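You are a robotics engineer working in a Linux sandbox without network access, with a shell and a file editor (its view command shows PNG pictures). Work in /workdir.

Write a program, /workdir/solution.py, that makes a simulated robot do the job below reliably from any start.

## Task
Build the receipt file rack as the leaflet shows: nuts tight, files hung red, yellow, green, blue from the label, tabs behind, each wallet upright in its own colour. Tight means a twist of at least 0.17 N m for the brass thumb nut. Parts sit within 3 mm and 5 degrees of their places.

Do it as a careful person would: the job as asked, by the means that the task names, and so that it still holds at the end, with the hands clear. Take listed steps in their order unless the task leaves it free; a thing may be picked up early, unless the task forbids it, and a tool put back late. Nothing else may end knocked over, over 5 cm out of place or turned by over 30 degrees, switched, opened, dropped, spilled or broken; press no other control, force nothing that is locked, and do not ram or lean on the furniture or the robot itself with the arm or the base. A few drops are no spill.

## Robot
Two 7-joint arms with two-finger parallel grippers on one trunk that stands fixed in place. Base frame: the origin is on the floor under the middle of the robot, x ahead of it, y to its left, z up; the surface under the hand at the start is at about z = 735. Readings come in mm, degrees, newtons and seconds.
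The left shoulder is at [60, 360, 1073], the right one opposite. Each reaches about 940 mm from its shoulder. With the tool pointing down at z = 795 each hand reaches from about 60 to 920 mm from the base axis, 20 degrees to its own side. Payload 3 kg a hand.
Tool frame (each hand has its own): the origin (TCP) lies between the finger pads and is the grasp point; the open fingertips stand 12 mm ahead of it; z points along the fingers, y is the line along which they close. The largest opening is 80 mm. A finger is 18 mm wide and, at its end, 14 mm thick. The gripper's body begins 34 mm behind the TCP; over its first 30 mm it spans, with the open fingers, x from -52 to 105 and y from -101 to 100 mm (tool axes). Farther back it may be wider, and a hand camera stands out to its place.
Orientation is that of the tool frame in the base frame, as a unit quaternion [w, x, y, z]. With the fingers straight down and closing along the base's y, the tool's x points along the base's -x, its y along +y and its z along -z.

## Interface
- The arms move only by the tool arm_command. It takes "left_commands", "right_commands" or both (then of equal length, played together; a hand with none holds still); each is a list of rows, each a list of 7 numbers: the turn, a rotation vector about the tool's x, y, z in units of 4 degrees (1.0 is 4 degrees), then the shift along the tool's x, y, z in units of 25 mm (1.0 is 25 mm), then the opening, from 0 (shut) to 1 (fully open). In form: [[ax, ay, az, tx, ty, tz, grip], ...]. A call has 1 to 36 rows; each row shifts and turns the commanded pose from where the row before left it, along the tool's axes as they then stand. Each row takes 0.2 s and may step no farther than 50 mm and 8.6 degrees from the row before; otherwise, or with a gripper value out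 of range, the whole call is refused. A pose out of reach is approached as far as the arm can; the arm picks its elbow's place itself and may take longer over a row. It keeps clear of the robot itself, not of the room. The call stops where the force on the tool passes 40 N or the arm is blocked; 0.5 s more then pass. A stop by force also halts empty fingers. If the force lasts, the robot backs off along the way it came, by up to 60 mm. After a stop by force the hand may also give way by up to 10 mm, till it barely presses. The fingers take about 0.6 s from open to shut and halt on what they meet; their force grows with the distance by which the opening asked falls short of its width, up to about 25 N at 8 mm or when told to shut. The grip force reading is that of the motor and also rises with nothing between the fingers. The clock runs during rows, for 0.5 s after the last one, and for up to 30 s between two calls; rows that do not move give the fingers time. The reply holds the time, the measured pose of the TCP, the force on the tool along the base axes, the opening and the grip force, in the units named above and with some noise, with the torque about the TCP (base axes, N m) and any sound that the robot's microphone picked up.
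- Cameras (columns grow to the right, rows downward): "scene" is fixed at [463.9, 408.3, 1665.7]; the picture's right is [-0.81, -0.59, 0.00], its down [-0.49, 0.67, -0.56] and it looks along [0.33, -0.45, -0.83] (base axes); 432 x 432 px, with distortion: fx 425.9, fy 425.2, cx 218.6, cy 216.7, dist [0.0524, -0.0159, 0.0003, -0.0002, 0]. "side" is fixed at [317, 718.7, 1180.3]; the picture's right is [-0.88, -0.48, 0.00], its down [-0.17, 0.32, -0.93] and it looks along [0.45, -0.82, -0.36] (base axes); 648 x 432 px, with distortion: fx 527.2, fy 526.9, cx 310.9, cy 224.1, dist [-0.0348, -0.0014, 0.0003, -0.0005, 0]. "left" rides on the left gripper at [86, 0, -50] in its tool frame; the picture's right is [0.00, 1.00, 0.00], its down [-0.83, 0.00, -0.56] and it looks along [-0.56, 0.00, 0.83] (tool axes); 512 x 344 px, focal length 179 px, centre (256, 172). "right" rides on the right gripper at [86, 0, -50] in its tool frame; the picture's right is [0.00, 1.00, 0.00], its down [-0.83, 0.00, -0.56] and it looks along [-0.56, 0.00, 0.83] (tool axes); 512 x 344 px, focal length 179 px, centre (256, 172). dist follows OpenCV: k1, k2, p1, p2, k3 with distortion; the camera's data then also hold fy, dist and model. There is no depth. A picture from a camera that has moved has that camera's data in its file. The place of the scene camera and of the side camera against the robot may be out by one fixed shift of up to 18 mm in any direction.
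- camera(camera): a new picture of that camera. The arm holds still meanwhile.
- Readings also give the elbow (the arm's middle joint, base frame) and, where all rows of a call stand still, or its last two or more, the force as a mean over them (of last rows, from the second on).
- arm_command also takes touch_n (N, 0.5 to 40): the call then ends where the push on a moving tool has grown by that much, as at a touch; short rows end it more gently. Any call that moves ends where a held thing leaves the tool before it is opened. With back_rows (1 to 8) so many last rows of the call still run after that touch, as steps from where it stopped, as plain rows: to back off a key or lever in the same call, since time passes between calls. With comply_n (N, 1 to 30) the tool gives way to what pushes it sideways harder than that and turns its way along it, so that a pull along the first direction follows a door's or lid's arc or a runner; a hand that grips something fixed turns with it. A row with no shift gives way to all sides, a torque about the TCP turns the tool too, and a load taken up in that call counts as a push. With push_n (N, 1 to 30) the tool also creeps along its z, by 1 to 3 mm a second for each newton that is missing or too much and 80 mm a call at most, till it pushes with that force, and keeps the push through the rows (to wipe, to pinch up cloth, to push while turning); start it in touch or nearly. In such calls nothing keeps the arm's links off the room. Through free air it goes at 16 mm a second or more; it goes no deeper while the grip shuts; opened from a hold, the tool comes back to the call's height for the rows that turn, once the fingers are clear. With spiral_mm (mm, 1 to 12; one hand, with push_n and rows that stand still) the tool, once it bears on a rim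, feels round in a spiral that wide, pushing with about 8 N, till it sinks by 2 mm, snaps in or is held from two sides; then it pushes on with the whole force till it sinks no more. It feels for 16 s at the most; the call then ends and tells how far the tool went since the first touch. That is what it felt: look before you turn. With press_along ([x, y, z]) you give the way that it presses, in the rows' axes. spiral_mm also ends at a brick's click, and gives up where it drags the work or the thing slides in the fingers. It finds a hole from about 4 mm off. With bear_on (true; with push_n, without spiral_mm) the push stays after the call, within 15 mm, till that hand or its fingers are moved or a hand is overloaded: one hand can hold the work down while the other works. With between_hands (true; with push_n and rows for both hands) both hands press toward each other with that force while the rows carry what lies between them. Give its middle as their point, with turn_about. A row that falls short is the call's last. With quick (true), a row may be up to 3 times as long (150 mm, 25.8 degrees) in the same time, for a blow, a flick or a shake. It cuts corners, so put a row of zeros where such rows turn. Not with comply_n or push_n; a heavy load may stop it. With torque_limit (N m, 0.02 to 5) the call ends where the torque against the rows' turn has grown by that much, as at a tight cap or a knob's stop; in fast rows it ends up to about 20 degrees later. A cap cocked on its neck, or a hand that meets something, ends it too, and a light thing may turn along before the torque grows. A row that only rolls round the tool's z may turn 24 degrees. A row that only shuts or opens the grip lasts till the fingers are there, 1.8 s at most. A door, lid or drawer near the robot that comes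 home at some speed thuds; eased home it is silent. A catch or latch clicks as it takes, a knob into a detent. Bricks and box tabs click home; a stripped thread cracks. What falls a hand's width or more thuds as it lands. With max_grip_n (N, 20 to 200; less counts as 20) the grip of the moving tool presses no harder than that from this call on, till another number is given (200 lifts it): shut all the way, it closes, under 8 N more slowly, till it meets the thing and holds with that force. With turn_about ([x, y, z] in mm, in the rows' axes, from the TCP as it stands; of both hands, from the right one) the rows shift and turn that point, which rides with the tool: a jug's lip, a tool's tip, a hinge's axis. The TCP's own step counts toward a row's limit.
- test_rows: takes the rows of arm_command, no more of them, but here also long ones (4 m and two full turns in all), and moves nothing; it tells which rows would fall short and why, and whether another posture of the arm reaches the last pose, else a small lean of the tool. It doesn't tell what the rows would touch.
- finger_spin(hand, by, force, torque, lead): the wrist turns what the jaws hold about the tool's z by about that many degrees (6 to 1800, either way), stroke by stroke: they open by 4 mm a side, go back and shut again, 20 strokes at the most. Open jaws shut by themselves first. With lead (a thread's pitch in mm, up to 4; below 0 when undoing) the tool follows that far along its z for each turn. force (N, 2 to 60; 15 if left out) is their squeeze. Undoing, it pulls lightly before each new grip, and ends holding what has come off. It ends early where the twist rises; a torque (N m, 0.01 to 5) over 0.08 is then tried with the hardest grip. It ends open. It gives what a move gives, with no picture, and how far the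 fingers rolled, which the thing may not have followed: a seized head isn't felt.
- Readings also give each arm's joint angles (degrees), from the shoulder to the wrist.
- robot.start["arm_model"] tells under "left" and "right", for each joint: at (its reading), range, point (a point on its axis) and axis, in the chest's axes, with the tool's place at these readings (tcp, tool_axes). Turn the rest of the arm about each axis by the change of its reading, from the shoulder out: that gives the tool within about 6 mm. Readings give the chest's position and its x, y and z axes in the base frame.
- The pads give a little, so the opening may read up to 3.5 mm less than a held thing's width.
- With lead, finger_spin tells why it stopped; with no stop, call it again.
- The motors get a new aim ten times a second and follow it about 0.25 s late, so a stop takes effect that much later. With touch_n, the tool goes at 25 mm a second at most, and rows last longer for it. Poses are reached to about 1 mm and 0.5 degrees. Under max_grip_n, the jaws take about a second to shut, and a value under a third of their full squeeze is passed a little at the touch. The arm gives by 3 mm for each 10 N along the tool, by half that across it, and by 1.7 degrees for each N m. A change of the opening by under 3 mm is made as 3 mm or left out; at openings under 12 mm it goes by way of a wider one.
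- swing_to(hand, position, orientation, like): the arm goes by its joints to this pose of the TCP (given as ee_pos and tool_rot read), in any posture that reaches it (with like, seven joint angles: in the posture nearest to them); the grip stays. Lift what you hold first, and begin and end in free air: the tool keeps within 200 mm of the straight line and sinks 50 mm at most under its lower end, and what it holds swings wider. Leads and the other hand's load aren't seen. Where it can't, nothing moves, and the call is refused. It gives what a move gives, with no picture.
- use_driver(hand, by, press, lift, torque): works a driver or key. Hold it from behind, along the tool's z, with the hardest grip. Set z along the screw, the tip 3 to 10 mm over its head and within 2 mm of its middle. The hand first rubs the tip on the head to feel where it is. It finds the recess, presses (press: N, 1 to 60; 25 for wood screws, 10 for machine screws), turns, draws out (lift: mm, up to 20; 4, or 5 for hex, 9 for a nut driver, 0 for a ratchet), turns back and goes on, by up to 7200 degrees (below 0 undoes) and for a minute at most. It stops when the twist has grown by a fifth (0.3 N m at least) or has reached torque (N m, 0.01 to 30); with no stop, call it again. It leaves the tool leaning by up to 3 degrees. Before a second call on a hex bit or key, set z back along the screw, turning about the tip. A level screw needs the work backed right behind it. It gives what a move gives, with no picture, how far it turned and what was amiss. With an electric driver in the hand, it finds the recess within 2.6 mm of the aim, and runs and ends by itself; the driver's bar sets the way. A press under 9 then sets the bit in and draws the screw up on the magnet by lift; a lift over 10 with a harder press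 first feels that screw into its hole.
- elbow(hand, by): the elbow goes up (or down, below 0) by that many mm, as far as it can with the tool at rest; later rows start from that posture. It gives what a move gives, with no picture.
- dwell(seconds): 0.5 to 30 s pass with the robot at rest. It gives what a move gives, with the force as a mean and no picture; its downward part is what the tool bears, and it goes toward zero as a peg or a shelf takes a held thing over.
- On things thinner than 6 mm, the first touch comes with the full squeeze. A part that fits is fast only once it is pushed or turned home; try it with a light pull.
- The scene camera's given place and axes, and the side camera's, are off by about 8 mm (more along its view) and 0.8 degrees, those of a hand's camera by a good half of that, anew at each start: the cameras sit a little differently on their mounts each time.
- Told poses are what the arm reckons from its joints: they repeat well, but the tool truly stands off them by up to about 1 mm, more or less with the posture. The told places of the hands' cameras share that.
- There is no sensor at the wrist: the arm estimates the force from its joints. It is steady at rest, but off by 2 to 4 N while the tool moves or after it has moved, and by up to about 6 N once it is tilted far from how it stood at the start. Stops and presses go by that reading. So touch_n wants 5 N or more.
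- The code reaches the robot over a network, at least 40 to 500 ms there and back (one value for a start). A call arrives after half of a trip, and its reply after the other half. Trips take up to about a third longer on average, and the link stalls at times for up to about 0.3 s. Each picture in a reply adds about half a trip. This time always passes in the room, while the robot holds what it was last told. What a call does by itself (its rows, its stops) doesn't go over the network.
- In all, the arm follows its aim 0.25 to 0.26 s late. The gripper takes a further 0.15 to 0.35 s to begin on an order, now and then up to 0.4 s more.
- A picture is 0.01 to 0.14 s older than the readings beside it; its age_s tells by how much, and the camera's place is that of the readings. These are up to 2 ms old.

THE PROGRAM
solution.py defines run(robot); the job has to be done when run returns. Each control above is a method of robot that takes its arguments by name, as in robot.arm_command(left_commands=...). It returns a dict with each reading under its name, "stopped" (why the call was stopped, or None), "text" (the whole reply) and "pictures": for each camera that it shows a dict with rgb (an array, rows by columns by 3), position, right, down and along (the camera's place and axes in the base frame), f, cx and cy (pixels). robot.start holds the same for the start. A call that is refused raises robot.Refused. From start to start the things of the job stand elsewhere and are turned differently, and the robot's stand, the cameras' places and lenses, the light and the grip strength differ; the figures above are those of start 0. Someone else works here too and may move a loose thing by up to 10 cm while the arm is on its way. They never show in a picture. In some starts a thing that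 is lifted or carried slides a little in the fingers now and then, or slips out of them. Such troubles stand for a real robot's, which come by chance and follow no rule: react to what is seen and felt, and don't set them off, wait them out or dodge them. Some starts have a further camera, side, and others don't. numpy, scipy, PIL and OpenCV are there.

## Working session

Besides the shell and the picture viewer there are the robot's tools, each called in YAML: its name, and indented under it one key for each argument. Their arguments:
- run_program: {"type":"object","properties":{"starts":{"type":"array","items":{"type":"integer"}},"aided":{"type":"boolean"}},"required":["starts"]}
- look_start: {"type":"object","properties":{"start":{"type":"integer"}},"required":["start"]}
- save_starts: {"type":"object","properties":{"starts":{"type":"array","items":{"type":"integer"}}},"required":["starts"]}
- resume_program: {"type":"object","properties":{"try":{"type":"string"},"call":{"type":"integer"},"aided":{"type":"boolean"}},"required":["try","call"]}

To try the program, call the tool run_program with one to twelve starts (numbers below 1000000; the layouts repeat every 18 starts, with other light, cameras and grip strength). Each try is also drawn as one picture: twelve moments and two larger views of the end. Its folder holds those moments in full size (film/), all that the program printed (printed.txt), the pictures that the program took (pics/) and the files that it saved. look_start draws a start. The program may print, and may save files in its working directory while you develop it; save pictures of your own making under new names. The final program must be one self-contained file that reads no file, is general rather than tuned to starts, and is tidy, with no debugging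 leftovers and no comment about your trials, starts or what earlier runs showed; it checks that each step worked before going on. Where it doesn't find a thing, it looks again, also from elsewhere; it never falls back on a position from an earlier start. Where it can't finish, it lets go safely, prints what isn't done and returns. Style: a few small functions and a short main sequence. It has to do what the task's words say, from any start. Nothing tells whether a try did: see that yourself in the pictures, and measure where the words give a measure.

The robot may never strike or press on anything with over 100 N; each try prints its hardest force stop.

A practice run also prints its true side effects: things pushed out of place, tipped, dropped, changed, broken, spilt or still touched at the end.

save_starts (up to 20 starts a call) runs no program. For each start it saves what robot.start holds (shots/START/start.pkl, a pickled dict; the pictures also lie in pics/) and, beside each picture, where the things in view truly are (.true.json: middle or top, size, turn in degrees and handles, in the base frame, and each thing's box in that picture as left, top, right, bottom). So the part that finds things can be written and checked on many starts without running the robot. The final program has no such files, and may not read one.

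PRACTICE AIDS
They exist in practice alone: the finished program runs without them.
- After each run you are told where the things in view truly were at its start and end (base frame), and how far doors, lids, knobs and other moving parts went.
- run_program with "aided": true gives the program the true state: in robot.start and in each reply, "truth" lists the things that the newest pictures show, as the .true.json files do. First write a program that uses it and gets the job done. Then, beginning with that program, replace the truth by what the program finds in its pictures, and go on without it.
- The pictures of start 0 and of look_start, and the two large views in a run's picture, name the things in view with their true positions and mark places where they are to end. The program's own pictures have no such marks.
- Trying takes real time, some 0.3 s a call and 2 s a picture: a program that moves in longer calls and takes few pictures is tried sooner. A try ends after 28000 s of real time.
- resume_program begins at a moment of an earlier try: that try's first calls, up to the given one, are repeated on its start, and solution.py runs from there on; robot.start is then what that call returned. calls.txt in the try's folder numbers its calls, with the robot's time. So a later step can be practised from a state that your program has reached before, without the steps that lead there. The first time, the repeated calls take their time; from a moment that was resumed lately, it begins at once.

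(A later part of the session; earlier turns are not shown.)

```bash
cd /workdir; cat src/25_kit.py src/30_job.py src/40_weight.py src/50_posts.py src/55_rails.py
```

```text
# ---------------------------------------------------------------- the kit

class Part:
    """A kind of part. Its origin is the middle of its top; the fingers close along its y.

    It is known in pictures by its colour and outline, or by the given edges. Its play is how far
    it is looked for in the fingers: along its x, along its z and in pitch. Its boxes also cover
    what stands out from its shape, and its bulk is one box round them.
    """

    def __init__(self, name, colour, shape, *marks, outlined=True, play=(4, 12, 12), boxes=None):
        self.name, self.colour, self.shape, self.marks, self.play = name, colour, shape, marks, play
        self.outlined, self.boxes = outlined, boxes or [shape]
        self.bulk = block(*np.quantile(self.boxes, (0, 1), (0, 1, 2)).T)
        self.thickness, self.middle = np.ptp(shape[..., 1]), pose(*shape.mean((0, 1)))

    def edges(self, T, view):
        return np.vstack([*self.marks, *[outline(self.shape, T, view)] * self.outlined])


MAT = 744.              # height of the mat on which the kit lies

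# Places on the base, from the middle of its top; its label is toward -x.
SOCKETS = FAR_LEFT, NEAR_LEFT, FAR_RIGHT, NEAR_RIGHT = [vec(i * 82, j * 106, 0) for j in (1, -1) for i in (1, -1)]
POCKET = vec(30, 0, 0)
PLACES = {"blue": 51., "green": 17., "yellow": -17., "red": -51.}       # of the files along the rails
POST_TOP = 136.                 # of a fitted post's square part
RAIL_TOP = POST_TOP + 6
NUT_TOP = RAIL_TOP + 14         # of a tight nut
FILE_TOP = RAIL_TOP + 7         # of a hung file's walls
WALLET_TOP = FILE_TOP + 15      # of a wallet that stands in its file
LABEL = block((-101, -73), (-41, 41), (-20, 0))
BASE_EDGES = np.vstack([np.delete(rectangle((0, 0, 0), 100, 125, WARM, 12, .05), np.s_[12:24], 0),
                        *(rectangle(socket, 6.2, 6.2, (DARK - WARM) / 2, 3, .25) for socket in SOCKETS),
                        rectangle(POCKET, 25.7, 65.7, DARK, 8), rectangle((-84, 0, 0), 10.4, 40.4, PAPER)])

BASE = Part("base", "wood", box(200, 250, 22))
WEIGHT = Part("weight", "granite", box(130, 50, 30))
POST = Part("post", "metal", box(12, 12, 152),
            *(line((-6, y, 0), (-6, y, -140), -Y * y, ANY, 12, .01) for y in (-6, 6)),
            *(line((0, y, 3), (0, y, 12), -Y * y, DARK, 4) for y in (-2.8, 2.8)),
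            line((-5, -2, 0), (-5, 2, 0), -Z, BRIGHT, 8), line((-6, -4, -152), (-6, 4, -152), Z, COOL, 8),
            outlined=False, play=(2, 24, 14), boxes=[box(12, 12, 165) + 13 * Z])
RAIL = Part("rail", "metal", box(188, 14, 6), rectangle((0, 0, 0), 94, 7, ANY, 10, .06),
            *(circle((x, 0, 0), 3.9, DARK) for x in (-82, 82)), outlined=False, play=(7, 8, 4))
NUT = Part("nut", "brass", prism(circle(0, 11, ANY, 24)[:, :2], 10.5),
           circle(0, 11, ANY, 24), circle(-10.5 * Z, 11, ANY, 24)[[7, 8, 9, 14, 15, 16]],
           circle(-14 * Z, 6.5, ANY, 16)[5:11], *(line((-1, y, 0), (-1, y, -10), -Y * y, ANY, 4) for y in (-11, 11)),
           outlined=False, play=(.4, 8, .9), boxes=[box(20, 20, 14)])
FILES = {colour: Part(colour + " file", colour, box(184, 30, 125), line((-90, -12, -20), (-90, 12, -20), -X, BRIGHT, 12),
                      boxes=[box(184, 30, 125), box(237, 30, 34) + 22 * Z]) for colour in PLACES}
WALLETS = {colour: Part(colour + " wallet", colour, box(164, 11, 136), line((-82, -4, 0), (-82, 4, 0), -Z, ANY, 8),
                        line((-82, -4, -136), (-82, 4, -136), Z, ANY, 12), play=(4, 20, 16))
           for colour in ("green", "red", "blue", "yellow")}

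# What stands fixed round the kit, from the middle of the base's top as it lies at first.
TABLE_FRONT = block((-262, -217), (-600, 600), (-120, -31))
LEAFLET = block((135, 330), (-330, 330), (-31, 300))
FURNITURE = [TABLE_FRONT, LEAFLET, block((-217, 500), (-600, 600), (-120, -31)),
             block((-215, 130), (-440, 470), (-31, -22)), block((-500, 500), (-700, -625), (-120, 700)),
             *(block((-212, -129), (y - 5, y + 5), (-22, -14)) for y in (-48, 48)),         # the rails' rests
             *(block((x - 13, x + 13), (-195, -169), (-22, -10)) for x in (-80, -25, 30, 85)),      # the posts' holders
             *(block((-20, 40), (y - 12, y + 12), (-22, -10)) for y in (-245, -297, -349, -401))]   # and the wallets'


# ---------------------------------------------------------------- finding and handling parts

class Job:
    """The two arms and what is known of the parts."""

    def __init__(self, robot):
        self.robot, self.left, self.right = robot, Arm(self, robot, "left"), Arm(self, robot, "right")
        self.base = self.kit = None                     # the base's pose now and at first
        self.stock, self.fitted = [], []                # (part, pose): in the room, and on the base
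        self.part = self.origin = self.loose = None     # the part in work, where it was kept and where it is

    def use(self, arm):
        """Clears the middle for one arm."""
        park(self.left if arm is self.right else self.right)
        if abs(arm.joints[0]) > 70:
            park(arm)
        return arm

    def elbow_room(self, arm):
        """How far the elbow may swing out before the arm comes near the wall on the right."""
        return arm.elbow[1] - (-420 if self.kit is None else self.kit[1, 3] - 480)

    def others(self):
        """All parts but the one in work, with their poses."""
        return [(BASE, self.base), *self.stock, *((part, self.base @ T) for part, T in self.fitted)]


def park(arm):
    home = hand(480, arm.side * 350, 1040)
    if distance(arm.aim, home) > 60:
        up = reachable(arm, [moved(raised(arm.aim, 1000), (-back, 0, 0)) for back in range(0, 50, 5)])
        try:
            arm.move(up, moved(home, (100, -50 * arm.side, 20)))
        except Trouble:
            if arm.tool[2, 3] < 970:
                raise
    if distance(arm.aim, home) > 5 or abs(arm.joints[0]) > 25:
        arm.swing(home)


def reachable(arm, choices, tool=lambda T: T):
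    """The first choice that the arm reaches with ease, or else the last."""
    return next((choice for choice in choices if arm.slack(tool(choice)) > 5), choices[-1])


def locate(view, part, guess, ranges):
    """The pose of a part that stands on a level surface near a guess, or None."""
    T, full = search(view, part, guess, ranges)
    edges = part.edges(T, view)
    x, share = fit([view], lambda x, _: placed(edges, T @ pose(x[0], x[1], 0, x[2])), (3, 3, 3), (3, 2, 1.5))
    T = T @ pose(x[0], x[1], 0, x[2])
    note("locate", part.name, view.call, six(T)[:4], full, share)  #dev
    return T if min(full, share) > .4 and full + share > 1.1 else None


def seek(arm, part, guess, ranges, stand):
    """Looks for a part from a stand and, if need be, from beside it."""
    for aside in ((0, 0, 0), (-30, 50, 30), (-30, -50, 30)):
        arm.move(moved(stand, aside))
        T = locate(arm.look(), part, guess, ranges)
        if T is not None:
            return T
    raise Trouble(f"the {part.name} is not in sight")


def grasp(job, arm, T, grip, rise=20., thickness=None):
    """Comes down on the part with the hand at grip in the part's frame, and takes hold."""
    job.loose = T
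    arm.move(moved(T @ grip, (0, 0, rise)), within=1.5)
    if arm.feel(T @ grip, 6, 5):
        raise Trouble(f"the fingers came down on the {job.part.name}")
    arm.shut(thickness or job.part.thickness, grip)


def holding_at(arm, T):
    """The tool pose that puts the held part at T."""
    return T @ inv(arm.load)


def sight(job, arm):
    """Measures how the held part sits in the fingers; it may have slid down and turned since it was taken."""
    def refined(T, spans, slack=1.):
        edges = part.edges(T, view)
        x, share = fit([view], lambda x, _: placed(edges, T @ pivot @ pose(*x) @ inv(pivot)),
                       (along / 4, 1, slack * min(down, 10) / 3, .3, slack * pitch / 4, 1), spans)
        T = T @ pivot @ pose(*x) @ inv(pivot)
        return share + .06 * (slack < 1) - .1 * (at(inv(arm.tool @ arm.load) @ T)[2] > 4), T

    view, part, T, pivot = arm.look(), job.part, arm.tool @ arm.load, pose(*at(inv(arm.load)))
    along, down, pitch = part.play
    found, _ = search(view, part, T @ pose(z=-.45 * down), [(along, 1), FIX, (.63 * down, 1), FIX, (pitch, 1)], pivot)
    share, T = max(refined(T, (3, 2, 2), .2), refined(T, (10, 6, 3, 2)), refined(T, (4, 3, 2)),
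                   refined(found, (3, 2, 2)), key=lambda fit: fit[0])
    note("sight", part.name, view.call, six(inv(arm.tool @ arm.load) @ T), share)  #dev
    if share < .4:
        raise Trouble(f"the {part.name} cannot be made out in the fingers")
    arm.load = inv(arm.tool) @ T
    view.blocks.append((part.shape, T))
    return view


def probe(arm, point, pitch=15.):
    """Lowers the shut fingertips on a point and tells by how much the surface lies higher."""
    touch = hand(*point + (0, 0, 12 * np.cos(np.radians(pitch)) + 9 * np.sin(np.radians(pitch))), 0, pitch)
    arm.grip = 0.
    arm.move(raised(touch, arm.aim[2, 3]), moved(touch, (0, 0, 14)), within=1.5)
    if not arm.feel(moved(touch, (0, 0, -9)), 5, 2):
        raise Trouble("a part is not where it was seen")
    return arm.tool[2, 3] - touch[2, 3]


def drag(arm, top, by, force):
    """Slides a flat part along under the shut fingertips."""
    probe(arm, top, 25)
    arm.press(arm.aim, force)
    arm.press(moved(arm.aim, by), force)
    arm.glide(moved(arm.aim, (0, 0, 10)), moved(arm.aim, (0, 0, 120)))


# ---------------------------------------------------------------- keeping clear

HAND = np.array([block((-28, 28), (-103, 103), (-100, -35)), block((-55, -26), (-20, 20), (-100, -32)),
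                 block((26, 107), (-22, 22), (-80, -43)), block((-55, 55), (-55, 55), (-260, -100))])


def swollen(boxes, margin):
    return boxes + margin * np.sign(boxes - boxes.mean((-3, -2), keepdims=True))


@lru_cache(None)
def hand_blocks(opening, margin):
    """Boxes round the body, the camera, the wrist and the fingers."""
    fingers = [block((-10, 10), side * (opening / 2 + vec(0, thick)), zs) for side in (1, -1)
               for thick, zs in ((14.5, (-8, 12.5)), (20, (-20, -8)), (28, (-37, -20)))]
    return swollen(np.array([*HAND, *fingers]), margin)


def obstacles(job):
    return np.array([*apply(job.kit, FURNITURE), *(box for part, T in job.others() for box in apply(T, part.boxes))])


def collide(ones, others):
    """Whether any of some boxes overlaps any of some others."""
    ones, others = ones.reshape(-1, 8, 3), others.reshape(-1, 8, 3)
    i, j = np.nonzero(np.all((ones.min(1)[:, None] < others.max(1)) & (ones.max(1)[:, None] > others.min(1)), -1))
    if len(i) == 0:
        return False
    first, second = (corners[:, [1, 3, 4]] - corners[:, :1] for corners in (ones[i], others[j]))
    axes = np.concatenate([first, second, np.cross(first[:, :, None], second[:, None]).reshape(-1, 9, 3)], 1)
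    a, b = ones[i] @ axes.swapaxes(1, 2), others[j] @ axes.swapaxes(1, 2)
    return not np.all(np.any((a.min(1) > b.max(1)) | (b.min(1) > a.max(1)), -1))


def off_wall(job, tool):
    """By how much the forearm keeps off the wall on the right."""
    return (at(tool) - 207 * tool[:3, 2])[1] - job.kit[1, 3] + 480


def fits(job, arm, tool, opening, things, margin=0):
    """Whether the arm can hold the hand at a pose without touching the things. The wrist hardly bends upward."""
    out = unit((at(tool) - arm.shoulder) * (1, 1, 0))
    turned = arm.side * (yaw_of(tool) - np.degrees(np.arctan2(out[1], out[0])))
    ahead, aside = out @ tool[:3, 2], out[0] * tool[1, 2] - out[1] * tool[0, 2]
    return (arm.slack(tool) > 3 and -125 < turned < 112 and (ahead < .6 or abs(aside) > .45)
            and arm.side * tool[1, 3] > -180 and off_wall(job, tool) > 0
            and not collide(apply(tool, hand_blocks(opening, margin)), things))


def passable(job, arm, start, end, opening, things, margin=0, load=None):
    """Whether the hand, and what it holds, can go straight from one pose to another."""
    count = int(2 + distance(start, end) / 12 + angle(start, end) / 6)
    for share in sorted(np.linspace(0, 1, count), key=lambda share: -abs(share - .5)):
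        tool = blend(start, end, share)
        if not fits(job, arm, tool, opening, things, margin) or (
                load is not None and collide(apply(tool @ load, swollen(job.part.bulk, margin)), things)):
            return False
    return True


def route(job, arm, start, end, opening, things, load=None):
    """The two corners of the lowest way up, across and down for the hand and its load, or None."""
    for height in np.arange(min(start[2, 3], end[2, 3]), 1130, 25):
        up, down = (raised(T, max(height, T[2, 3] + 22)) for T in (start, end))
        if not passable(job, arm, end, down, opening, things) or (
                load is not None and not passable(job, arm, moved(start, (0, 0, 4)), up, opening, things)):
            return None
        if passable(job, arm, up, down, opening, things, 9, load):
            return up, down


# ---------------------------------------------------------------- the base and the stock

def calibrate(job, arm):
    """Finds the base and, from several views of it, how the hand camera sits on its mount."""
    arm.grip = 80.
    job.use(arm).move(raised(arm.aim, 1000), hand(580, arm.side * 20, 1060))
    arm.white = arm.white * arm.look().grey(vec(650, 0, MAT) + grid((70, 4), (500, 4), FIX))
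    base = job.base
    if base is None:
        base = seek(arm, BASE, pose(780, 0, MAT + 22), [(150, 10), (200, 10), FIX, (30, 6), FIX], arm.aim)
    views = []
    for x, y, z, yaw, pitch in ((-120, 50, 200, 0, 0), (-80, 90, 200, -90, 0), (-130, 30, 210, 45, 0),
                                (-60, 20, 200, 0, 35), (-90, 20, 95, 0, 10)):
        arm.move(hand(*at(base) + (x, arm.side * y, z), arm.side * yaw, pitch))
        views.append(arm.look())

    def model(x, view):
        view.remount(x[:6])
        return placed(BASE_EDGES, moved(base @ pose(*x[6:10]), x[10:].reshape(-1, 3)[views.index(view)]))

    x, share = fit(views, model, (5, 5, 5, .5, .5, .5, 20, 20, .7, 5) + 15 * (.3,), (12, 8, 5, 3, 2, 2))
    note("calibrate", x[:10], share)  #dev
    if share < .6:
        job.base = None
        raise Trouble("the pictures of the base do not agree")
    seen = base @ pose(*x[6:10])
    if job.base is None or np.linalg.norm(x[6:8]) > 4:
        job.base = moved(seen, (0, 0, -x[8]))
    if job.kit is None:
        job.kit = job.base
    arm.mount, arm.bias = x[:6], at(seen) - at(job.base)
    arm.aim = moved(arm.aim, -arm.bias)


def find_base(job, view, doubt=10.):
    """Corrects the base's pose from a view."""
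    def refined(T):
        x, share = fit([view], lambda x, _: placed(BASE_EDGES, T @ pose(*x)),
                       (doubt, doubt, .05, doubt / 2), (min(8, 2 * doubt), 4, 3, 2, 2))
        note("base", view.call, six(T @ pose(*x))[:4], share)  #dev
        return T @ pose(*x), share

    view.blocks += [(part.shape, job.base @ T) for part, T in job.fitted]
    base, share = refined(job.base)
    if share < .5:
        base, share = refined(search(view, BASE, job.base, [(100, 5), (100, 5), FIX, (20, 4), FIX])[0])
    if share < .5:
        raise Trouble("the base is not in sight")
    job.base = base


def draw_base(job):
    """Pulls the base up to the rests of the rails, which brings its rear within reach."""
    arm = job.use(job.left if job.base[1, 3] > 0 else job.right)
    arm.grip = 80.
    for _ in range(3):
        arm.move(raised(arm.aim, MAT + 132), job.base @ hand(-70, 0, 110, 0, 10))
        find_base(job, arm.look())
        if job.base[0, 3] < job.kit[0, 3] - 20:
            return
        inside = job.base @ hand(*POCKET + (-6, 0, 5), 0, 18)
        arm.move(moved(inside, (0, 0, 20)))
        if arm.feel(inside):
            continue
        arm.feel(shifted_to(inside, job.kit[0, 3] - 19, inside[1, 3]), 20)
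        job.base = moved(job.base, (min(0, arm.tool[0, 3] - inside[0, 3] + 12.5), 0, 0))
        arm.move(moved(arm.aim, (4, 0, 0)), moved(arm.aim, (4, 0, 30)))
    raise Trouble("the base does not come forward")


def take_stock(job):
    """Notes where the posts and the rails are kept, and finds each file and each wallet by its colour."""
    job.stock = [*((POST, job.kit @ pose(x, -182, POST_TOP - 6)) for x in (-80, -25, 30, 85)),
                 *((RAIL, job.kit @ pose(x, 0, -8, 90)) for x in (-190, -143))]
    for arm, parts, row in ((job.left, FILES, pose(0, 300, 103)), (job.right, WALLETS, pose(0, -320, 114))):
        stand = job.kit @ row @ hand(-100, 0, 130, 0, 10)
        job.use(arm).move(raised(arm.aim, 1000), stand)
        for part in parts.values():
            job.stock.append((part, seek(arm, part, job.kit @ row, [(100, 5), (200, 4), FIX, (20, 5), FIX], stand)))


# ---------------------------------------------------------------- weight

WEIGHT_GRIP = hand(-8, 0, -2, 0, 22)


def take_weight(job, arm):
    """Picks the weight up, after sliding it out from where the wallets or the wall hinder the arm."""
    arm.grip = 80.
    T = seek(arm, WEIGHT, job.loose, [(130, 6), (220, 6), FIX, (90, 9), FIX], hand(560, job.loose[1, 3], 1000))
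    for _ in range(5):
        T = T if abs(yaw_of(T) + 15) < 90 else T @ pose(yaw=180)
        tool = T @ WEIGHT_GRIP
        by = vec(min(0, job.kit[0, 3] - 87 - apply(tool, HAND[:3, 0])[..., 0].max()), max(0, 25 - off_wall(job, tool)), 0)
        hindered = np.linalg.norm(by) > 3
        if hindered:
            arm.move(hand(*at(T) + (-20, 0, 130), 0, 15))
        else:
            arm.move(moved(tool, (0, 0, 160)), moved(tool, (0, 0, 90)))
        seen = seek(arm, WEIGHT, T, [(110, 5), (110, 5), FIX, (90, 9), FIX], arm.aim)
        if distance(seen, T) > 12 or abs(yaw_of(inv(T) @ seen)) > 8:
            arm.move(raised(arm.aim, 930))
        elif hindered:
            drag(arm, at(seen), by + 4 * unit(by), 18)
            seen, arm.grip = moved(seen, by), 80.
        else:
            return grasp(job, arm, seen, WEIGHT_GRIP)
        T = seen
    raise Trouble("the weight cannot be got at")


def carry_weight(job, arm, seat):
    """Goes round the posts, over the rails, to just above the pocket."""
    lane = job.kit @ pose(-205, -40, 70)
    arm.glide(raised(arm.aim, lane[2, 3] - 33), step=15)
    arm.glide(shifted_to(arm.aim, lane[0, 3], arm.aim[1, 3]), shifted_to(arm.aim, *at(lane)[:2]),
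              shifted_to(holding_at(arm, moved(seat, (0, 0, 36))), lane[0, 3], lane[1, 3] + 60), step=25)


def lower_weight(job, arm):
    """Dips one corner of the held weight into the pocket, nests it there, and levels the rest."""
    def corner(x, y, z, pitch, tip):
        return holding_at(arm, job.base @ pose(*POCKET + (x - 25.7, y - 65.7, z), 0, pitch)
                          @ pose(0, 0, 0, 90, tip) @ pose(65, -25, 30))

    for _ in range(3):
        arm.move(corner(3, 4, 20, 8, 3), corner(3, 4, 7, 8, 3), step=25)
        sight(job, arm)
        arm.move(corner(3, 4, 5, 8, 3), within=1.5)
        if not arm.feel(corner(3, 4, -4, 8, 3)):
            arm.glide(corner(3, -1, -4, 8, 3), corner(3, -.5, -4, 8, 0), corner(-.7, -.5, -4, 8, 0), step=2, turn=1)
            pitch = reachable(arm, (2, 3, 4, 5, 6, 7, 8), lambda pitch: corner(0, 0, -11, pitch, 0))
            arm.feel(corner(-.3, 0, -10.5, pitch, 0), 8, 1)
            arm.open(64)
            return arm.move(moved(arm.aim, (0, 0, 40)))
    raise Trouble("the weight does not go into its pocket")


def set_weight(job):
    arm = job.use(job.right)
    arm.grip = 80.
    arm.move(raised(arm.aim, 950), job.base @ hand(-70, 0, 130, 0, 10))
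    find_base(job, arm.look())
    seat = pose(*POCKET + (0, 0, 14), 90)
    if distance(job.loose, job.base @ seat) > 8:
        arm.move(hand(560, job.base[1, 3] - 100, 1000))
        take_weight(job, arm)
        carry_weight(job, arm, job.base @ seat)
        lower_weight(job, arm)
    arm.move(job.base @ hand(*at(seat) + (-15, 0, 50), 0, 20))
    high = probe(arm, apply(job.base, at(seat) - (5, 0, 0)), 20)
    note("weight high", high)  #dev
    arm.glide(moved(arm.aim, (0, 0, 40)))
    if abs(high) > 2.5:
        raise Trouble("the weight does not lie flat in its pocket")
    return seat


# ---------------------------------------------------------------- posts

POST_GRIP = hand(0, 0, -18, 0, 28)


def take_post(job, arm):
    """Takes the standing post, whose lowest part may be hidden, and lifts it clear."""
    T, arm.grip = job.loose, 40.
    job.use(arm).move(raised(arm.aim, 950), raised(moved(T @ POST_GRIP, (-35, 0, 0)), 950))
    arm.move(moved(T @ POST_GRIP, (-35, 0, 10)))
    view = arm.look()
    edges = POST.edges(T, view)[:-8]
    x, share = fit([view], lambda x, _: placed(edges, T @ pose(x[0], x[1], 0, 0, x[2], x[3])),
                   (1.5, 4, .4, .4), (6, 4, 3, 2))
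    note("post", view.call, x, share)  #dev
    if share < .45:
        raise Trouble("no post stands where one was expected")
    arm.move(T @ pose(x[0], x[1]) @ POST_GRIP, within=1.2)
    arm.shut(POST.thickness, POST_GRIP)
    arm.glide(moved(arm.aim, (0, 0, 18)), step=5)
    arm.glide(raised(arm.aim, MAT + 181))


def plant_post(job, arm, socket):
    def above(height, inward=0.):
        return holding_at(arm, job.base @ pose(*socket + (0, -inward * np.sign(socket[1]), 152 + height)))

    for _ in range(3):
        arm.move(above(25, 15), step=30)
        find_base(job, sight(job, arm), 2)
        arm.move(above(8), above(3), within=1)
        if arm.feel(above(-14), 5, 2):
            arm.press(arm.aim, 10, spiral_mm=3)
        arm.press(arm.aim, 15)
        rest = arm.tool[2, 3] - above(-16)[2, 3]
        note("post rest", rest)  #dev
        if abs(rest) < 7:
            arm.open(34)
            job.loose = job.base @ pose(*socket + (0, 0, POST_TOP))
            return arm.glide(moved(arm.aim, (-10, 0, 55)))
        arm.move(above(25))
    raise Trouble("a post does not go into its socket")


def set_post(job, socket):
    """The far left socket is out of the right arm's reach, so its post goes by way of the near one."""
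    if socket is FAR_LEFT and job.loose[1, 3] < job.base[1, 3] + 40:
        take_post(job, job.right)
        plant_post(job, job.right, NEAR_LEFT)
    arm = job.left if socket[1] > 0 and job.loose[1, 3] >= job.base[1, 3] + 40 else job.right
    take_post(job, arm)
    plant_post(job, arm, socket)
    return pose(*socket + (0, 0, POST_TOP))


# ---------------------------------------------------------------- rails

RAIL_GRIP = hand(0, 0, 0)


def take_rail(job, arm):
    """Takes the rail off its rests, after sliding it away from the base if need be."""
    T, clear = pose(*at(job.loose), yaw_of(job.kit) - 90 * arm.side), job.base[0, 3] - 144
    for _ in range(3):
        arm.grip = 26.
        arm.move(raised(arm.aim, 980), raised(T @ RAIL_GRIP, 980))
        T = seek(arm, RAIL, T, [(30, 3), (21, 3), FIX, (12, 3), FIX], T @ hand(0, 0, 110))
        if T[0, 3] < clear + 6:
            grasp(job, arm, T, RAIL_GRIP)
            arm.glide(moved(arm.aim, (0, 0, 12)), step=6)
            return arm.glide(moved(arm.aim, (0, 0, 190)), step=30)
        arm.move(hand(*at(T) + (-50, 0, 210), -90 * arm.side), hand(*at(T) + (-40, 0, 210), 0, 25),
                 hand(*at(T) + (-40, 0, 60), 0, 25))
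        drag(arm, at(T), X * (clear - T[0, 3]), 6)
        T = job.loose = shifted_to(T, clear, T[1, 3])
    raise Trouble("a rail cannot be got at")


def set_rail(job, arm):
    seat = pose(0, 106 * arm.side, RAIL_TOP)

    def above(height):
        return holding_at(arm, job.base @ moved(seat, (0, 0, height)))

    take_rail(job, job.use(arm))
    arm.move(above(50), above(19))
    for _ in range(3):
        find_base(job, sight(job, arm), 2)
        arm.move(above(16), within=1)
        if arm.feel(above(1), 5, 2):
            arm.press(arm.aim, 10, spiral_mm=2)
        arm.press(arm.aim, 10)
        rest = arm.tool[2, 3] - max(above(0)[2, 3], job.base[2, 3] + RAIL_TOP)
        note("rail rest", rest)  #dev
        if rest < 2:
            arm.open(30)
            arm.glide(moved(arm.aim, (0, 0, 40)))
            return seat
        arm.move(above(19))
    raise Trouble("a rail does not go over its studs")
```

```bash
cd /workdir; cat src/70_files.py src/80_wallets.py src/90_main.py; cat dev/hooks.py dev/dv.py dev/env.py
```

```text
# ---------------------------------------------------------------- files

def hung(x):
    return pose(x, 0, FILE_TOP, -90)


def find_in_row(job, arm):
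    """Has a close look at the file or wallet that is next."""
    stand = pose(*at(job.loose)) @ hand(-60, 0, 70, 0, 15)
    arm.move(raised(arm.aim, 1000), raised(stand, 1000))
    return seek(arm, job.part, job.loose, [(30, 3), (30, 3), FIX, (21, 3), FIX], stand)


def file_grip(part):
    """A file is pinched by its rear wall; the foremost one, which will have no room behind it, by its front wall."""
    return hand(-15, -14 if part is FILES["red"] else 14, -8, 0, 10)


def take_file(job, arm):
    arm.grip = 13.
    T, grip = find_in_row(job, arm), file_grip(job.part)
    arm.move(raised(T @ grip, arm.aim[2, 3]))
    grasp(job, arm, T, grip, 43, 2)
    arm.glide(moved(arm.aim, (0, 0, 15)), step=8)
    arm.glide(moved(arm.aim, (0, 0, 188)), step=25)


def over(job, arm, seat, height):
    """The tool pose that holds a part above its seat; its top leans toward the robot if the reach asks for that."""
    T = job.base @ moved(seat, (0, 0, height))
    foot = apply(T, job.part.shape[1].mean(0))
    return reachable(arm, [holding_at(arm, about(foot, -lean * Y) @ T) for lean in np.arange(0, 12, .5)])


def rest_file(job, arm, seat):
    arm.move(over(job, arm, seat, 10), within=1)
    arm.feel(over(job, arm, seat, -6), 5, 2)
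    note("hang", six(inv(job.base) @ arm.tool @ arm.load))  #dev
    arm.open(10)
    arm.move(moved(arm.aim, (0, 0, 45)))


def hang_file(job, arm, seat):
    arm.move(over(job, arm, seat, 157), step=25, turn=6)
    sight(job, arm)
    arm.move(over(job, arm, seat, 152), within=1.5)
    if arm.feel(over(job, arm, seat, 80), 5, 5) or arm.feel(over(job, arm, seat, 10), 5, 5):
        raise Trouble("a file does not go in between the rails")
    rest_file(job, arm, seat)


def rehang_file(job, arm, T, seat):
    """Lifts a file that hangs off its place, perhaps with its hooks on top of a rail, and lets it down again."""
    grip, arm.grip = file_grip(job.part), 10.
    arm.move(raised(T @ grip, arm.aim[2, 3]))
    grasp(job, arm, T, grip, 45, 2)
    arm.glide(moved(arm.aim, (0, 0, 10)), step=5)
    rest_file(job, arm, seat)


def see_filed(job, arm, guess):
    """The pose, on the base, of the file or wallet that is about at a guess."""
    arm.move(raised(arm.aim, 975), job.base @ hand(guess[0, 3] - 20, 0, FILE_TOP + 65, 0, 33))
    view = arm.look()
    T, full = search(view, job.part, job.base @ guess, [(4, 2), (16, 2), FIX, (4, 2), FIX])
    edges = job.part.edges(T, view)
    error, share = fit([view], lambda x, _: placed(edges, T @ pose(*x)), (2, 2, .05, 2, 1, .3), (3, 2, 1.5))
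    note("file", view.call, six(inv(job.base) @ T @ pose(*error)), full, share)  #dev
    if full < .6 or share < .4:
        raise Trouble(f"the {job.part.name} does not hang on the rails")
    return inv(job.base) @ T @ pose(*error)


def push_file(job, arm, start, end):
    """Slides a hung file back along the rails with the tips of the open fingers."""
    def touching(x):
        return job.base @ hand(x - 30, 0, FILE_TOP - 1, 0, 30)

    arm.grip = 80.
    arm.move(moved(touching(start - 10), (0, 0, 50)), touching(start - 10), within=1.5)
    arm.feel(touching(end), 8, 4)
    job.loose = job.base @ hung(at(inv(job.base) @ arm.tool)[0] + 30)
    arm.glide(touching(end - 12))


def set_file(job):
    """Hangs the file at the front, where the arm reaches, and pushes it back to its place."""
    arm, place, beyond = job.use(job.left), PLACES[job.part.colour], 1.
    front = hung(min(place, -45))
    arm.move(raised(arm.aim, 1000), job.base @ hand(-90, 0, 230, 0, 15))
    find_base(job, arm.look())
    if job.loose[2, 3] < job.base[2, 3] + FILE_TOP - 20:
        take_file(job, arm)
        hang_file(job, arm, front)
    for _ in range(7):
        T = see_filed(job, arm, hung(at(inv(job.base) @ job.loose)[0]))
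        if T[0, 3] < -35 and max(abs(T[1, 3]), T[0, 3] - place) > 2:
            rehang_file(job, arm, job.base @ T, front)
        elif T[0, 3] < place - 1.3:
            push_file(job, arm, T[0, 3], place + beyond)
            beyond += 1
        else:
            return T
    raise Trouble(f"the {job.part.name} does not slide to its place")


# ---------------------------------------------------------------- wallets

WALLET_GRIP = hand(-65, 0, -12, 0, 35)
CREEP = 1.3         # a wallet that is held at one end settles that far toward it


def take_wallet(job, arm):
    arm.grip = 28.
    T = find_in_row(job, arm)
    arm.move(raised(T @ WALLET_GRIP, arm.aim[2, 3]))
    grasp(job, arm, T, WALLET_GRIP, 37)
    arm.glide(moved(arm.aim, (0, 0, 20)), step=8)
    arm.glide(moved(arm.aim, (0, 0, 195)), step=25)


def file_wallet(job, arm, seat, clear):
    """Lowers the held wallet into its file, till the fingertips are just above a height."""
    start = over(job, arm, seat, 165)
    arm.move(moved(start, (-40, -50, 0)), start, step=25, turn=6)
    sight(job, arm)
    arm.move(over(job, arm, seat, 150), within=1.5)
    end = max(0, job.base[2, 3] + clear + 16.5 - over(job, arm, seat, 0)[2, 3])
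    for height in np.linspace(150, end, 5)[1:]:
        if arm.feel(over(job, arm, seat, height), 5, 5):
            raise Trouble("a wallet does not go into its file")
    arm.move(arm.aim, within=.8)
    note("wallet", six(inv(job.base @ seat) @ arm.tool @ arm.load))  #dev
    arm.open(18)
    arm.move(moved(arm.aim, (0, 0, 45)))


def is_filed(job, arm, seat):
    """Whether the wallet's top edge shows above its file."""
    arm.move(raised(arm.aim, 985), job.base @ hand(seat[0, 3] - 20, 0, FILE_TOP + 75, 0, 33))
    view = arm.look()
    like = view.likeness(job.part.colour)
    shown = max(view.pick(like, apply(job.base @ seat, grid((75, 5), FIX, FIX) + y * Y)).mean() for y in (-3, 0, 3))
    note("filed", view.call, shown)  #dev
    return shown > .55


def set_wallet(job):
    arm, colour = job.use(job.right), job.part.colour
    place = next(T for part, T in job.fitted if part is FILES[colour])
    seat = pose(place[0, 3], place[1, 3] / 2, WALLET_TOP, 90)
    if job.loose is job.origin or not is_filed(job, arm, seat):
        take_wallet(job, arm)
        file_wallet(job, arm, moved(seat, CREEP * Y), FILE_TOP + 22 * (colour == "blue"))
        if not is_filed(job, arm, seat):
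            raise Trouble(f"the {job.part.name} does not stand in its file")
    return seat


# ---------------------------------------------------------------- the job

def steps(job):
    """The leaflet's steps: what each is called, the part that it fits, its function and that one's arguments."""
    return [("checking the left camera", None, calibrate, job.left),
            ("checking the right camera", None, calibrate, job.right),
            ("drawing the base forward", None, draw_base),
            ("finding the parts", None, take_stock),
            ("the weight", WEIGHT, set_weight),
            ("the far left post", POST, set_post, FAR_LEFT),
            ("the near left post", POST, set_post, NEAR_LEFT),
            ("the near right post", POST, set_post, NEAR_RIGHT),
            ("the far right post", POST, set_post, FAR_RIGHT),
            ("the right rail", RAIL, set_rail, job.right),
            ("the left rail", RAIL, set_rail, job.left),
            ("the far left nut", NUT, set_nut, FAR_LEFT),
            ("the near left nut", NUT, set_nut, NEAR_LEFT),
            ("the far right nut", NUT, set_nut, FAR_RIGHT),
            ("the near right nut", NUT, set_nut, NEAR_RIGHT),
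            *((f"the {part.name}", part, set_file) for part in FILES.values()),
            *((f"the {part.name}", part, set_wallet) for part in WALLETS.values())]


def issue(job, part):
    """Takes the next part of a kind off the stock; the weight and the nuts lie loose before the rows."""
    kept = [index for index, (other, _) in enumerate(job.stock) if other is part]
    if kept:
        return job.stock.pop(kept[0])[1]
    return job.kit @ (pose(-150, -330, 8) if part is WEIGHT else pose(-170, 290, -8))


def attempt(job, name, part, step, *arguments):
    """Does a step, several times over if need be, and tells whether it worked."""
    job.part = part
    job.origin = job.loose = None if part is None else issue(job, part)
    for turn, aside in enumerate((0, 0, 0, -160, 0, 160, 0, -380, 0)):
        try:
            if turn:
                free_hands(job)
            if turn and part is not None:
                recover(job, aside * Y)
            seat = step(job, *arguments)
            job.fitted += [(part, seat)] * (part is not None)
            return True
        except (Trouble, job.robot.Refused) as trouble:
            print(f"{name}: {trouble}")
            report(job)  #dev
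    return False


def withdraw(job):
    for _ in range(4):
        try:
            return free_hands(job)
        except (Trouble, job.robot.Refused) as trouble:
            print(f"taking the hands away: {trouble}")


def run(robot):
    job = Job(robot)
    todo = steps(job)
    while todo and attempt(job, *todo[0]):
        todo.pop(0)
    withdraw(job)
    print("Not done: " + ", ".join(step[0] for step in todo) if todo else "The rack is built.")



# ---- dev hooks
import traceback, time as _time
RESUME=None; AT=None; FIRST=None; LAST=None; VERBOSE=False; STOPLEN=60
def experiment(job): pass
def before(job,i,step): pass
CALLS=[0]; _LOG=open('log.txt','w'); _P=print; _ELB=open('elbow.txt','w')
def note(*a):
    _P(f'[{CALLS[0]}]',*[np.round(x,2) if isinstance(x,(float,np.floating,np.ndarray)) else x for x in a],file=_LOG,flush=True)
def print(*a):
    _P(*a); note(*a)
class Counted:
    def __init__(s,r): s._r=r; s.start=r.start; s.Refused=r.Refused; s.last=r.start; s.truth={}
    def __getattr__(s,n):
        f=getattr(s._r,n)
        def g(**k):
            CALLS[0]+=1
            s.last=f(**k); return s.last
        return g
_send=Arm.send; DROP=[None,'']
def _logged(self,rows,**o):
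    aim=self.aim
    if DROP[0] is not None and self.holding and not o and (DROP[1] in self.job.part.name):
        k=int(DROP[0]); DROP[0]-=len(rows)
        if k<len(rows) and k<34:
            DROP[0]=None; note('INJECT',self.job.part.name,k,len(rows))
            cut=[list(r) for r in rows[:k+3]]; cut+=[[0]*7 for _ in range(k+3-len(cut))]
            for r in cut[k:k+2]: r[6]=min(1,(self.holding+10)/80)
            self.robot.arm_command(**{self.name+'_commands':cut}); rows=[[0]*7]+rows[k+3:]
            try: _send(self,rows[:1])
            except Trouble: self.aim=self.tool; raise
        else: DROP[0]=max(0,DROP[0])
    try: return _send(self,rows,**o)
    finally:
        r=self.robot.last
        print_=_P; print_(CALLS[0],self.name[0],six(self.tool@DOWN).round(0),'elbow',np.round(r[self.name+'_elbow']),'j',np.round(r[self.name+'_joint angles']),file=_ELB,flush=True)
        if VERBOSE or o or r['stopped']:
            note(' ',self.name[0],len(rows),' '.join(f'{k}={v}' for k,v in o.items() if k!='press_along'),'at',at(self.tool),'err',at(self.tool)-at(aim),turn_of(self.tool@inv(aim)).round(1),'f',self.force,'t',self.torque,'w',self.width,(r['stopped'] or '').replace('the force on the tool changed by as much as was asked','TOUCH').replace('stopped in ','')[:STOPLEN])
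        extra=[l for l in r['text'].split('\n') if l.strip() and not l.startswith(('time_s','left_','right_','chest','left joints','right joints','stops so far','hardest press')) and l[:40] not in (r['stopped'] or '')]
        if extra: note('   TEXT',' | '.join(extra)[:400])
Arm.send=_logged
_look=Arm.look
def _kept(self,*a,**k):
    v=_look(self,*a,**k); v.call=CALLS[0]
    d=dict(v.__dict__); d['rgb']=d['rgb'].astype(np.float16)
    pickle.dump(dict(view=d,truth=self.robot.last.get('truth')),open(f'v{CALLS[0]}.pkl','wb'))
    return v
Arm.look=_kept
def report(job):
    note('  where',' <- '.join(f'{f.name}:{f.lineno}' for f in traceback.extract_tb(sys.exc_info()[2])[::-1][:7]))
    try:
        for a in (job.left,job.right): note('REPORT',a.name,six(a.tool@DOWN).round(0),a.holding)
        r=job.robot.camera(camera='scene'); cv2.imwrite(f'scene{CALLS[0]}.png',r['pictures']['scene']['rgb'][...,::-1])
        pickle.dump(r.get('truth'),open(f'truth{CALLS[0]}.pkl','wb'))
        if job.part is not None: note('TRUTH',[(t['centre'],t['yaw'],t['tilt']) for t in r.get('truth') or [] if all(w in t['name'] for w in job.part.name.split())])
    except Exception as e: note('report failed',repr(e))
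def save(job,name):
    job.right.send(job.right.rows([job.right.aim]))
    st=dict(calls=CALLS[0],job={k:v for k,v in job.__dict__.items() if k not in('robot','left','right')},
            arms={h:{k:v for k,v in getattr(job,h).__dict__.items() if k not in('robot','job','view')} for h in('left','right')})
    _pk(open(f'ck_{name}.pkl','wb')).dump(st); note('== checkpoint',name,'call',CALLS[0],'t',job.robot.last['time_s'])
def run(robot):
    robot=Counted(robot)
    if RESUME:
        st=_upk(open('/workdir/runs/'+RESUME+'.pkl','rb')).load(); CALLS[0]=st['calls']
        job=Job.__new__(Job); job.__dict__.update(st['job']); job.robot=robot
        for h in('left','right'):
            a=Arm.__new__(Arm); a.__dict__.update(st['arms'][h]); a.robot=robot; a.job=job; a.joints=robot.start[h+'_joint angles']; setattr(job,h,a)
        if AT:
            CALLS[0]=AT
            for a in (job.left,job.right): a.read(robot.start); a.aim=a.tool; a.grip=a.width; a.holding=False
    else: job=Job(robot)
    try:
        S=steps(job)
        if FIRST!='-':
            for i in range(FIRST or 0,len(S) if LAST is None else LAST+1):
                before(job,i,S[i])
                if i>18 and not any(p is FILES[S[i][1].colour] for p,_ in job.fitted): continue
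                if not attempt(job,*S[i]):
                    print('NOT DONE',S[i][0])
                    if i<15: break
                    withdraw(job); job.stock.append((job.part,job.loose))
                save(job,str(i))
            if LAST is None: withdraw(job)
        experiment(job)
    except Exception as e:
        note(' <- '.join(f'{f.name}:{f.lineno}' for f in traceback.extract_tb(e.__traceback__)[::-1][:6])); print('FAILED',repr(e)); report(job)
    save(job,'end')
# dev helpers (appended after the src files)
import pickle, os, sys, glob
np.set_printoptions(precision=2,suppress=True,linewidth=200)
def load_view(f,mount=np.zeros(6)):
    d=pickle.load(open(f,'rb'))
    if 'view' in d:
        v=View.__new__(View); v.__dict__.update(d['view']); v.rgb=v.rgb.astype(np.float32); v.blocks=[]; return v
    T=np.eye(4); T[:3,:3]=d['R']; T[:3,3]=d['p']
    return View(d['pic'],mount,np.ones(3),T,80.)
def draw(v,E=None,s=3,box=None,gain=1.3,E2=None):
    im=cv2.resize(np.clip(v.rgb[...,::-1]*gain,0,255).astype(np.uint8),None,fx=s,fy=s,interpolation=cv2.INTER_CUBIC)
    for F,col in ((E,(0,255,255)),(E2,(255,0,255))):
        if F is None: continue
        u=v.project(F[:,:3]); ok=v.shows(F[:,:3])
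        for p,o in zip(u,ok):
            if np.abs(p).max()<2000: cv2.circle(im,tuple(int(round(c*16)) for c in (p+.5)*s-.5),16,col if o else (0,0,255),-1,cv2.LINE_AA,4)
    if box is not None:
        u=v.project(E[:,:3])
        lo=(np.clip(u.min(0)-box,0,None).astype(int)*s).astype(int); hi=((u.max(0)+box).astype(int)*s).astype(int)
        im=im[lo[1]:hi[1],lo[0]:hi[0]]
    return np.ascontiguousarray(im[::-1,::-1])
def sheet(ims,out='/workdir/v/a.png',cols=2,scale=1):
    ims=[cv2.resize(i,None,fx=scale,fy=scale,interpolation=cv2.INTER_AREA if scale<1 else cv2.INTER_CUBIC) for i in ims if i.size]
    h=max(i.shape[0] for i in ims); w=max(i.shape[1] for i in ims)
    W=np.zeros((h*((len(ims)+cols-1)//cols),w*min(cols,len(ims)),3),np.uint8)
    for i,im in enumerate(ims): W[h*(i//cols):h*(i//cols)+im.shape[0],w*(i%cols):w*(i%cols)+im.shape[1]]=im
    cv2.imwrite(out,W)
def six(T):
    a=Rotation.from_matrix(T[:3,:3]).as_euler('ZYX',degrees=True)
    return np.r_[at(T),a[0],-a[1],a[2]]
def note(*a): print(*[np.round(x,2) if isinstance(x,(float,np.floating,np.ndarray)) else x for x in a])
def V(run,n): return load_view(sorted(glob.glob(f'/workdir/runs/{run}*'))[-1]+f'/v{n}.pkl')
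class _pk(pickle.Pickler):
    def persistent_id(s,o): return o.name if isinstance(o,Part) else None
class _upk(pickle.Unpickler):
    def persistent_load(s,n):
        L=[p for g in list(globals().values()) for p in (g.values() if isinstance(g,dict) else g if isinstance(g,list) else [g]) if isinstance(p,Part)]
        return [p for p in L if p.name==n][0]
def CK(run,n): return _upk(open(sorted(glob.glob(f'/workdir/runs/{run}*'))[-1]+f'/ck_{n}.pkl','rb')).load()
import glob as _g
for _f in sorted(_g.glob('/workdir/src/*.py'))+['/workdir/dev/dv.py']:
    exec(compile(open(_f).read(),_f,'exec'))
```

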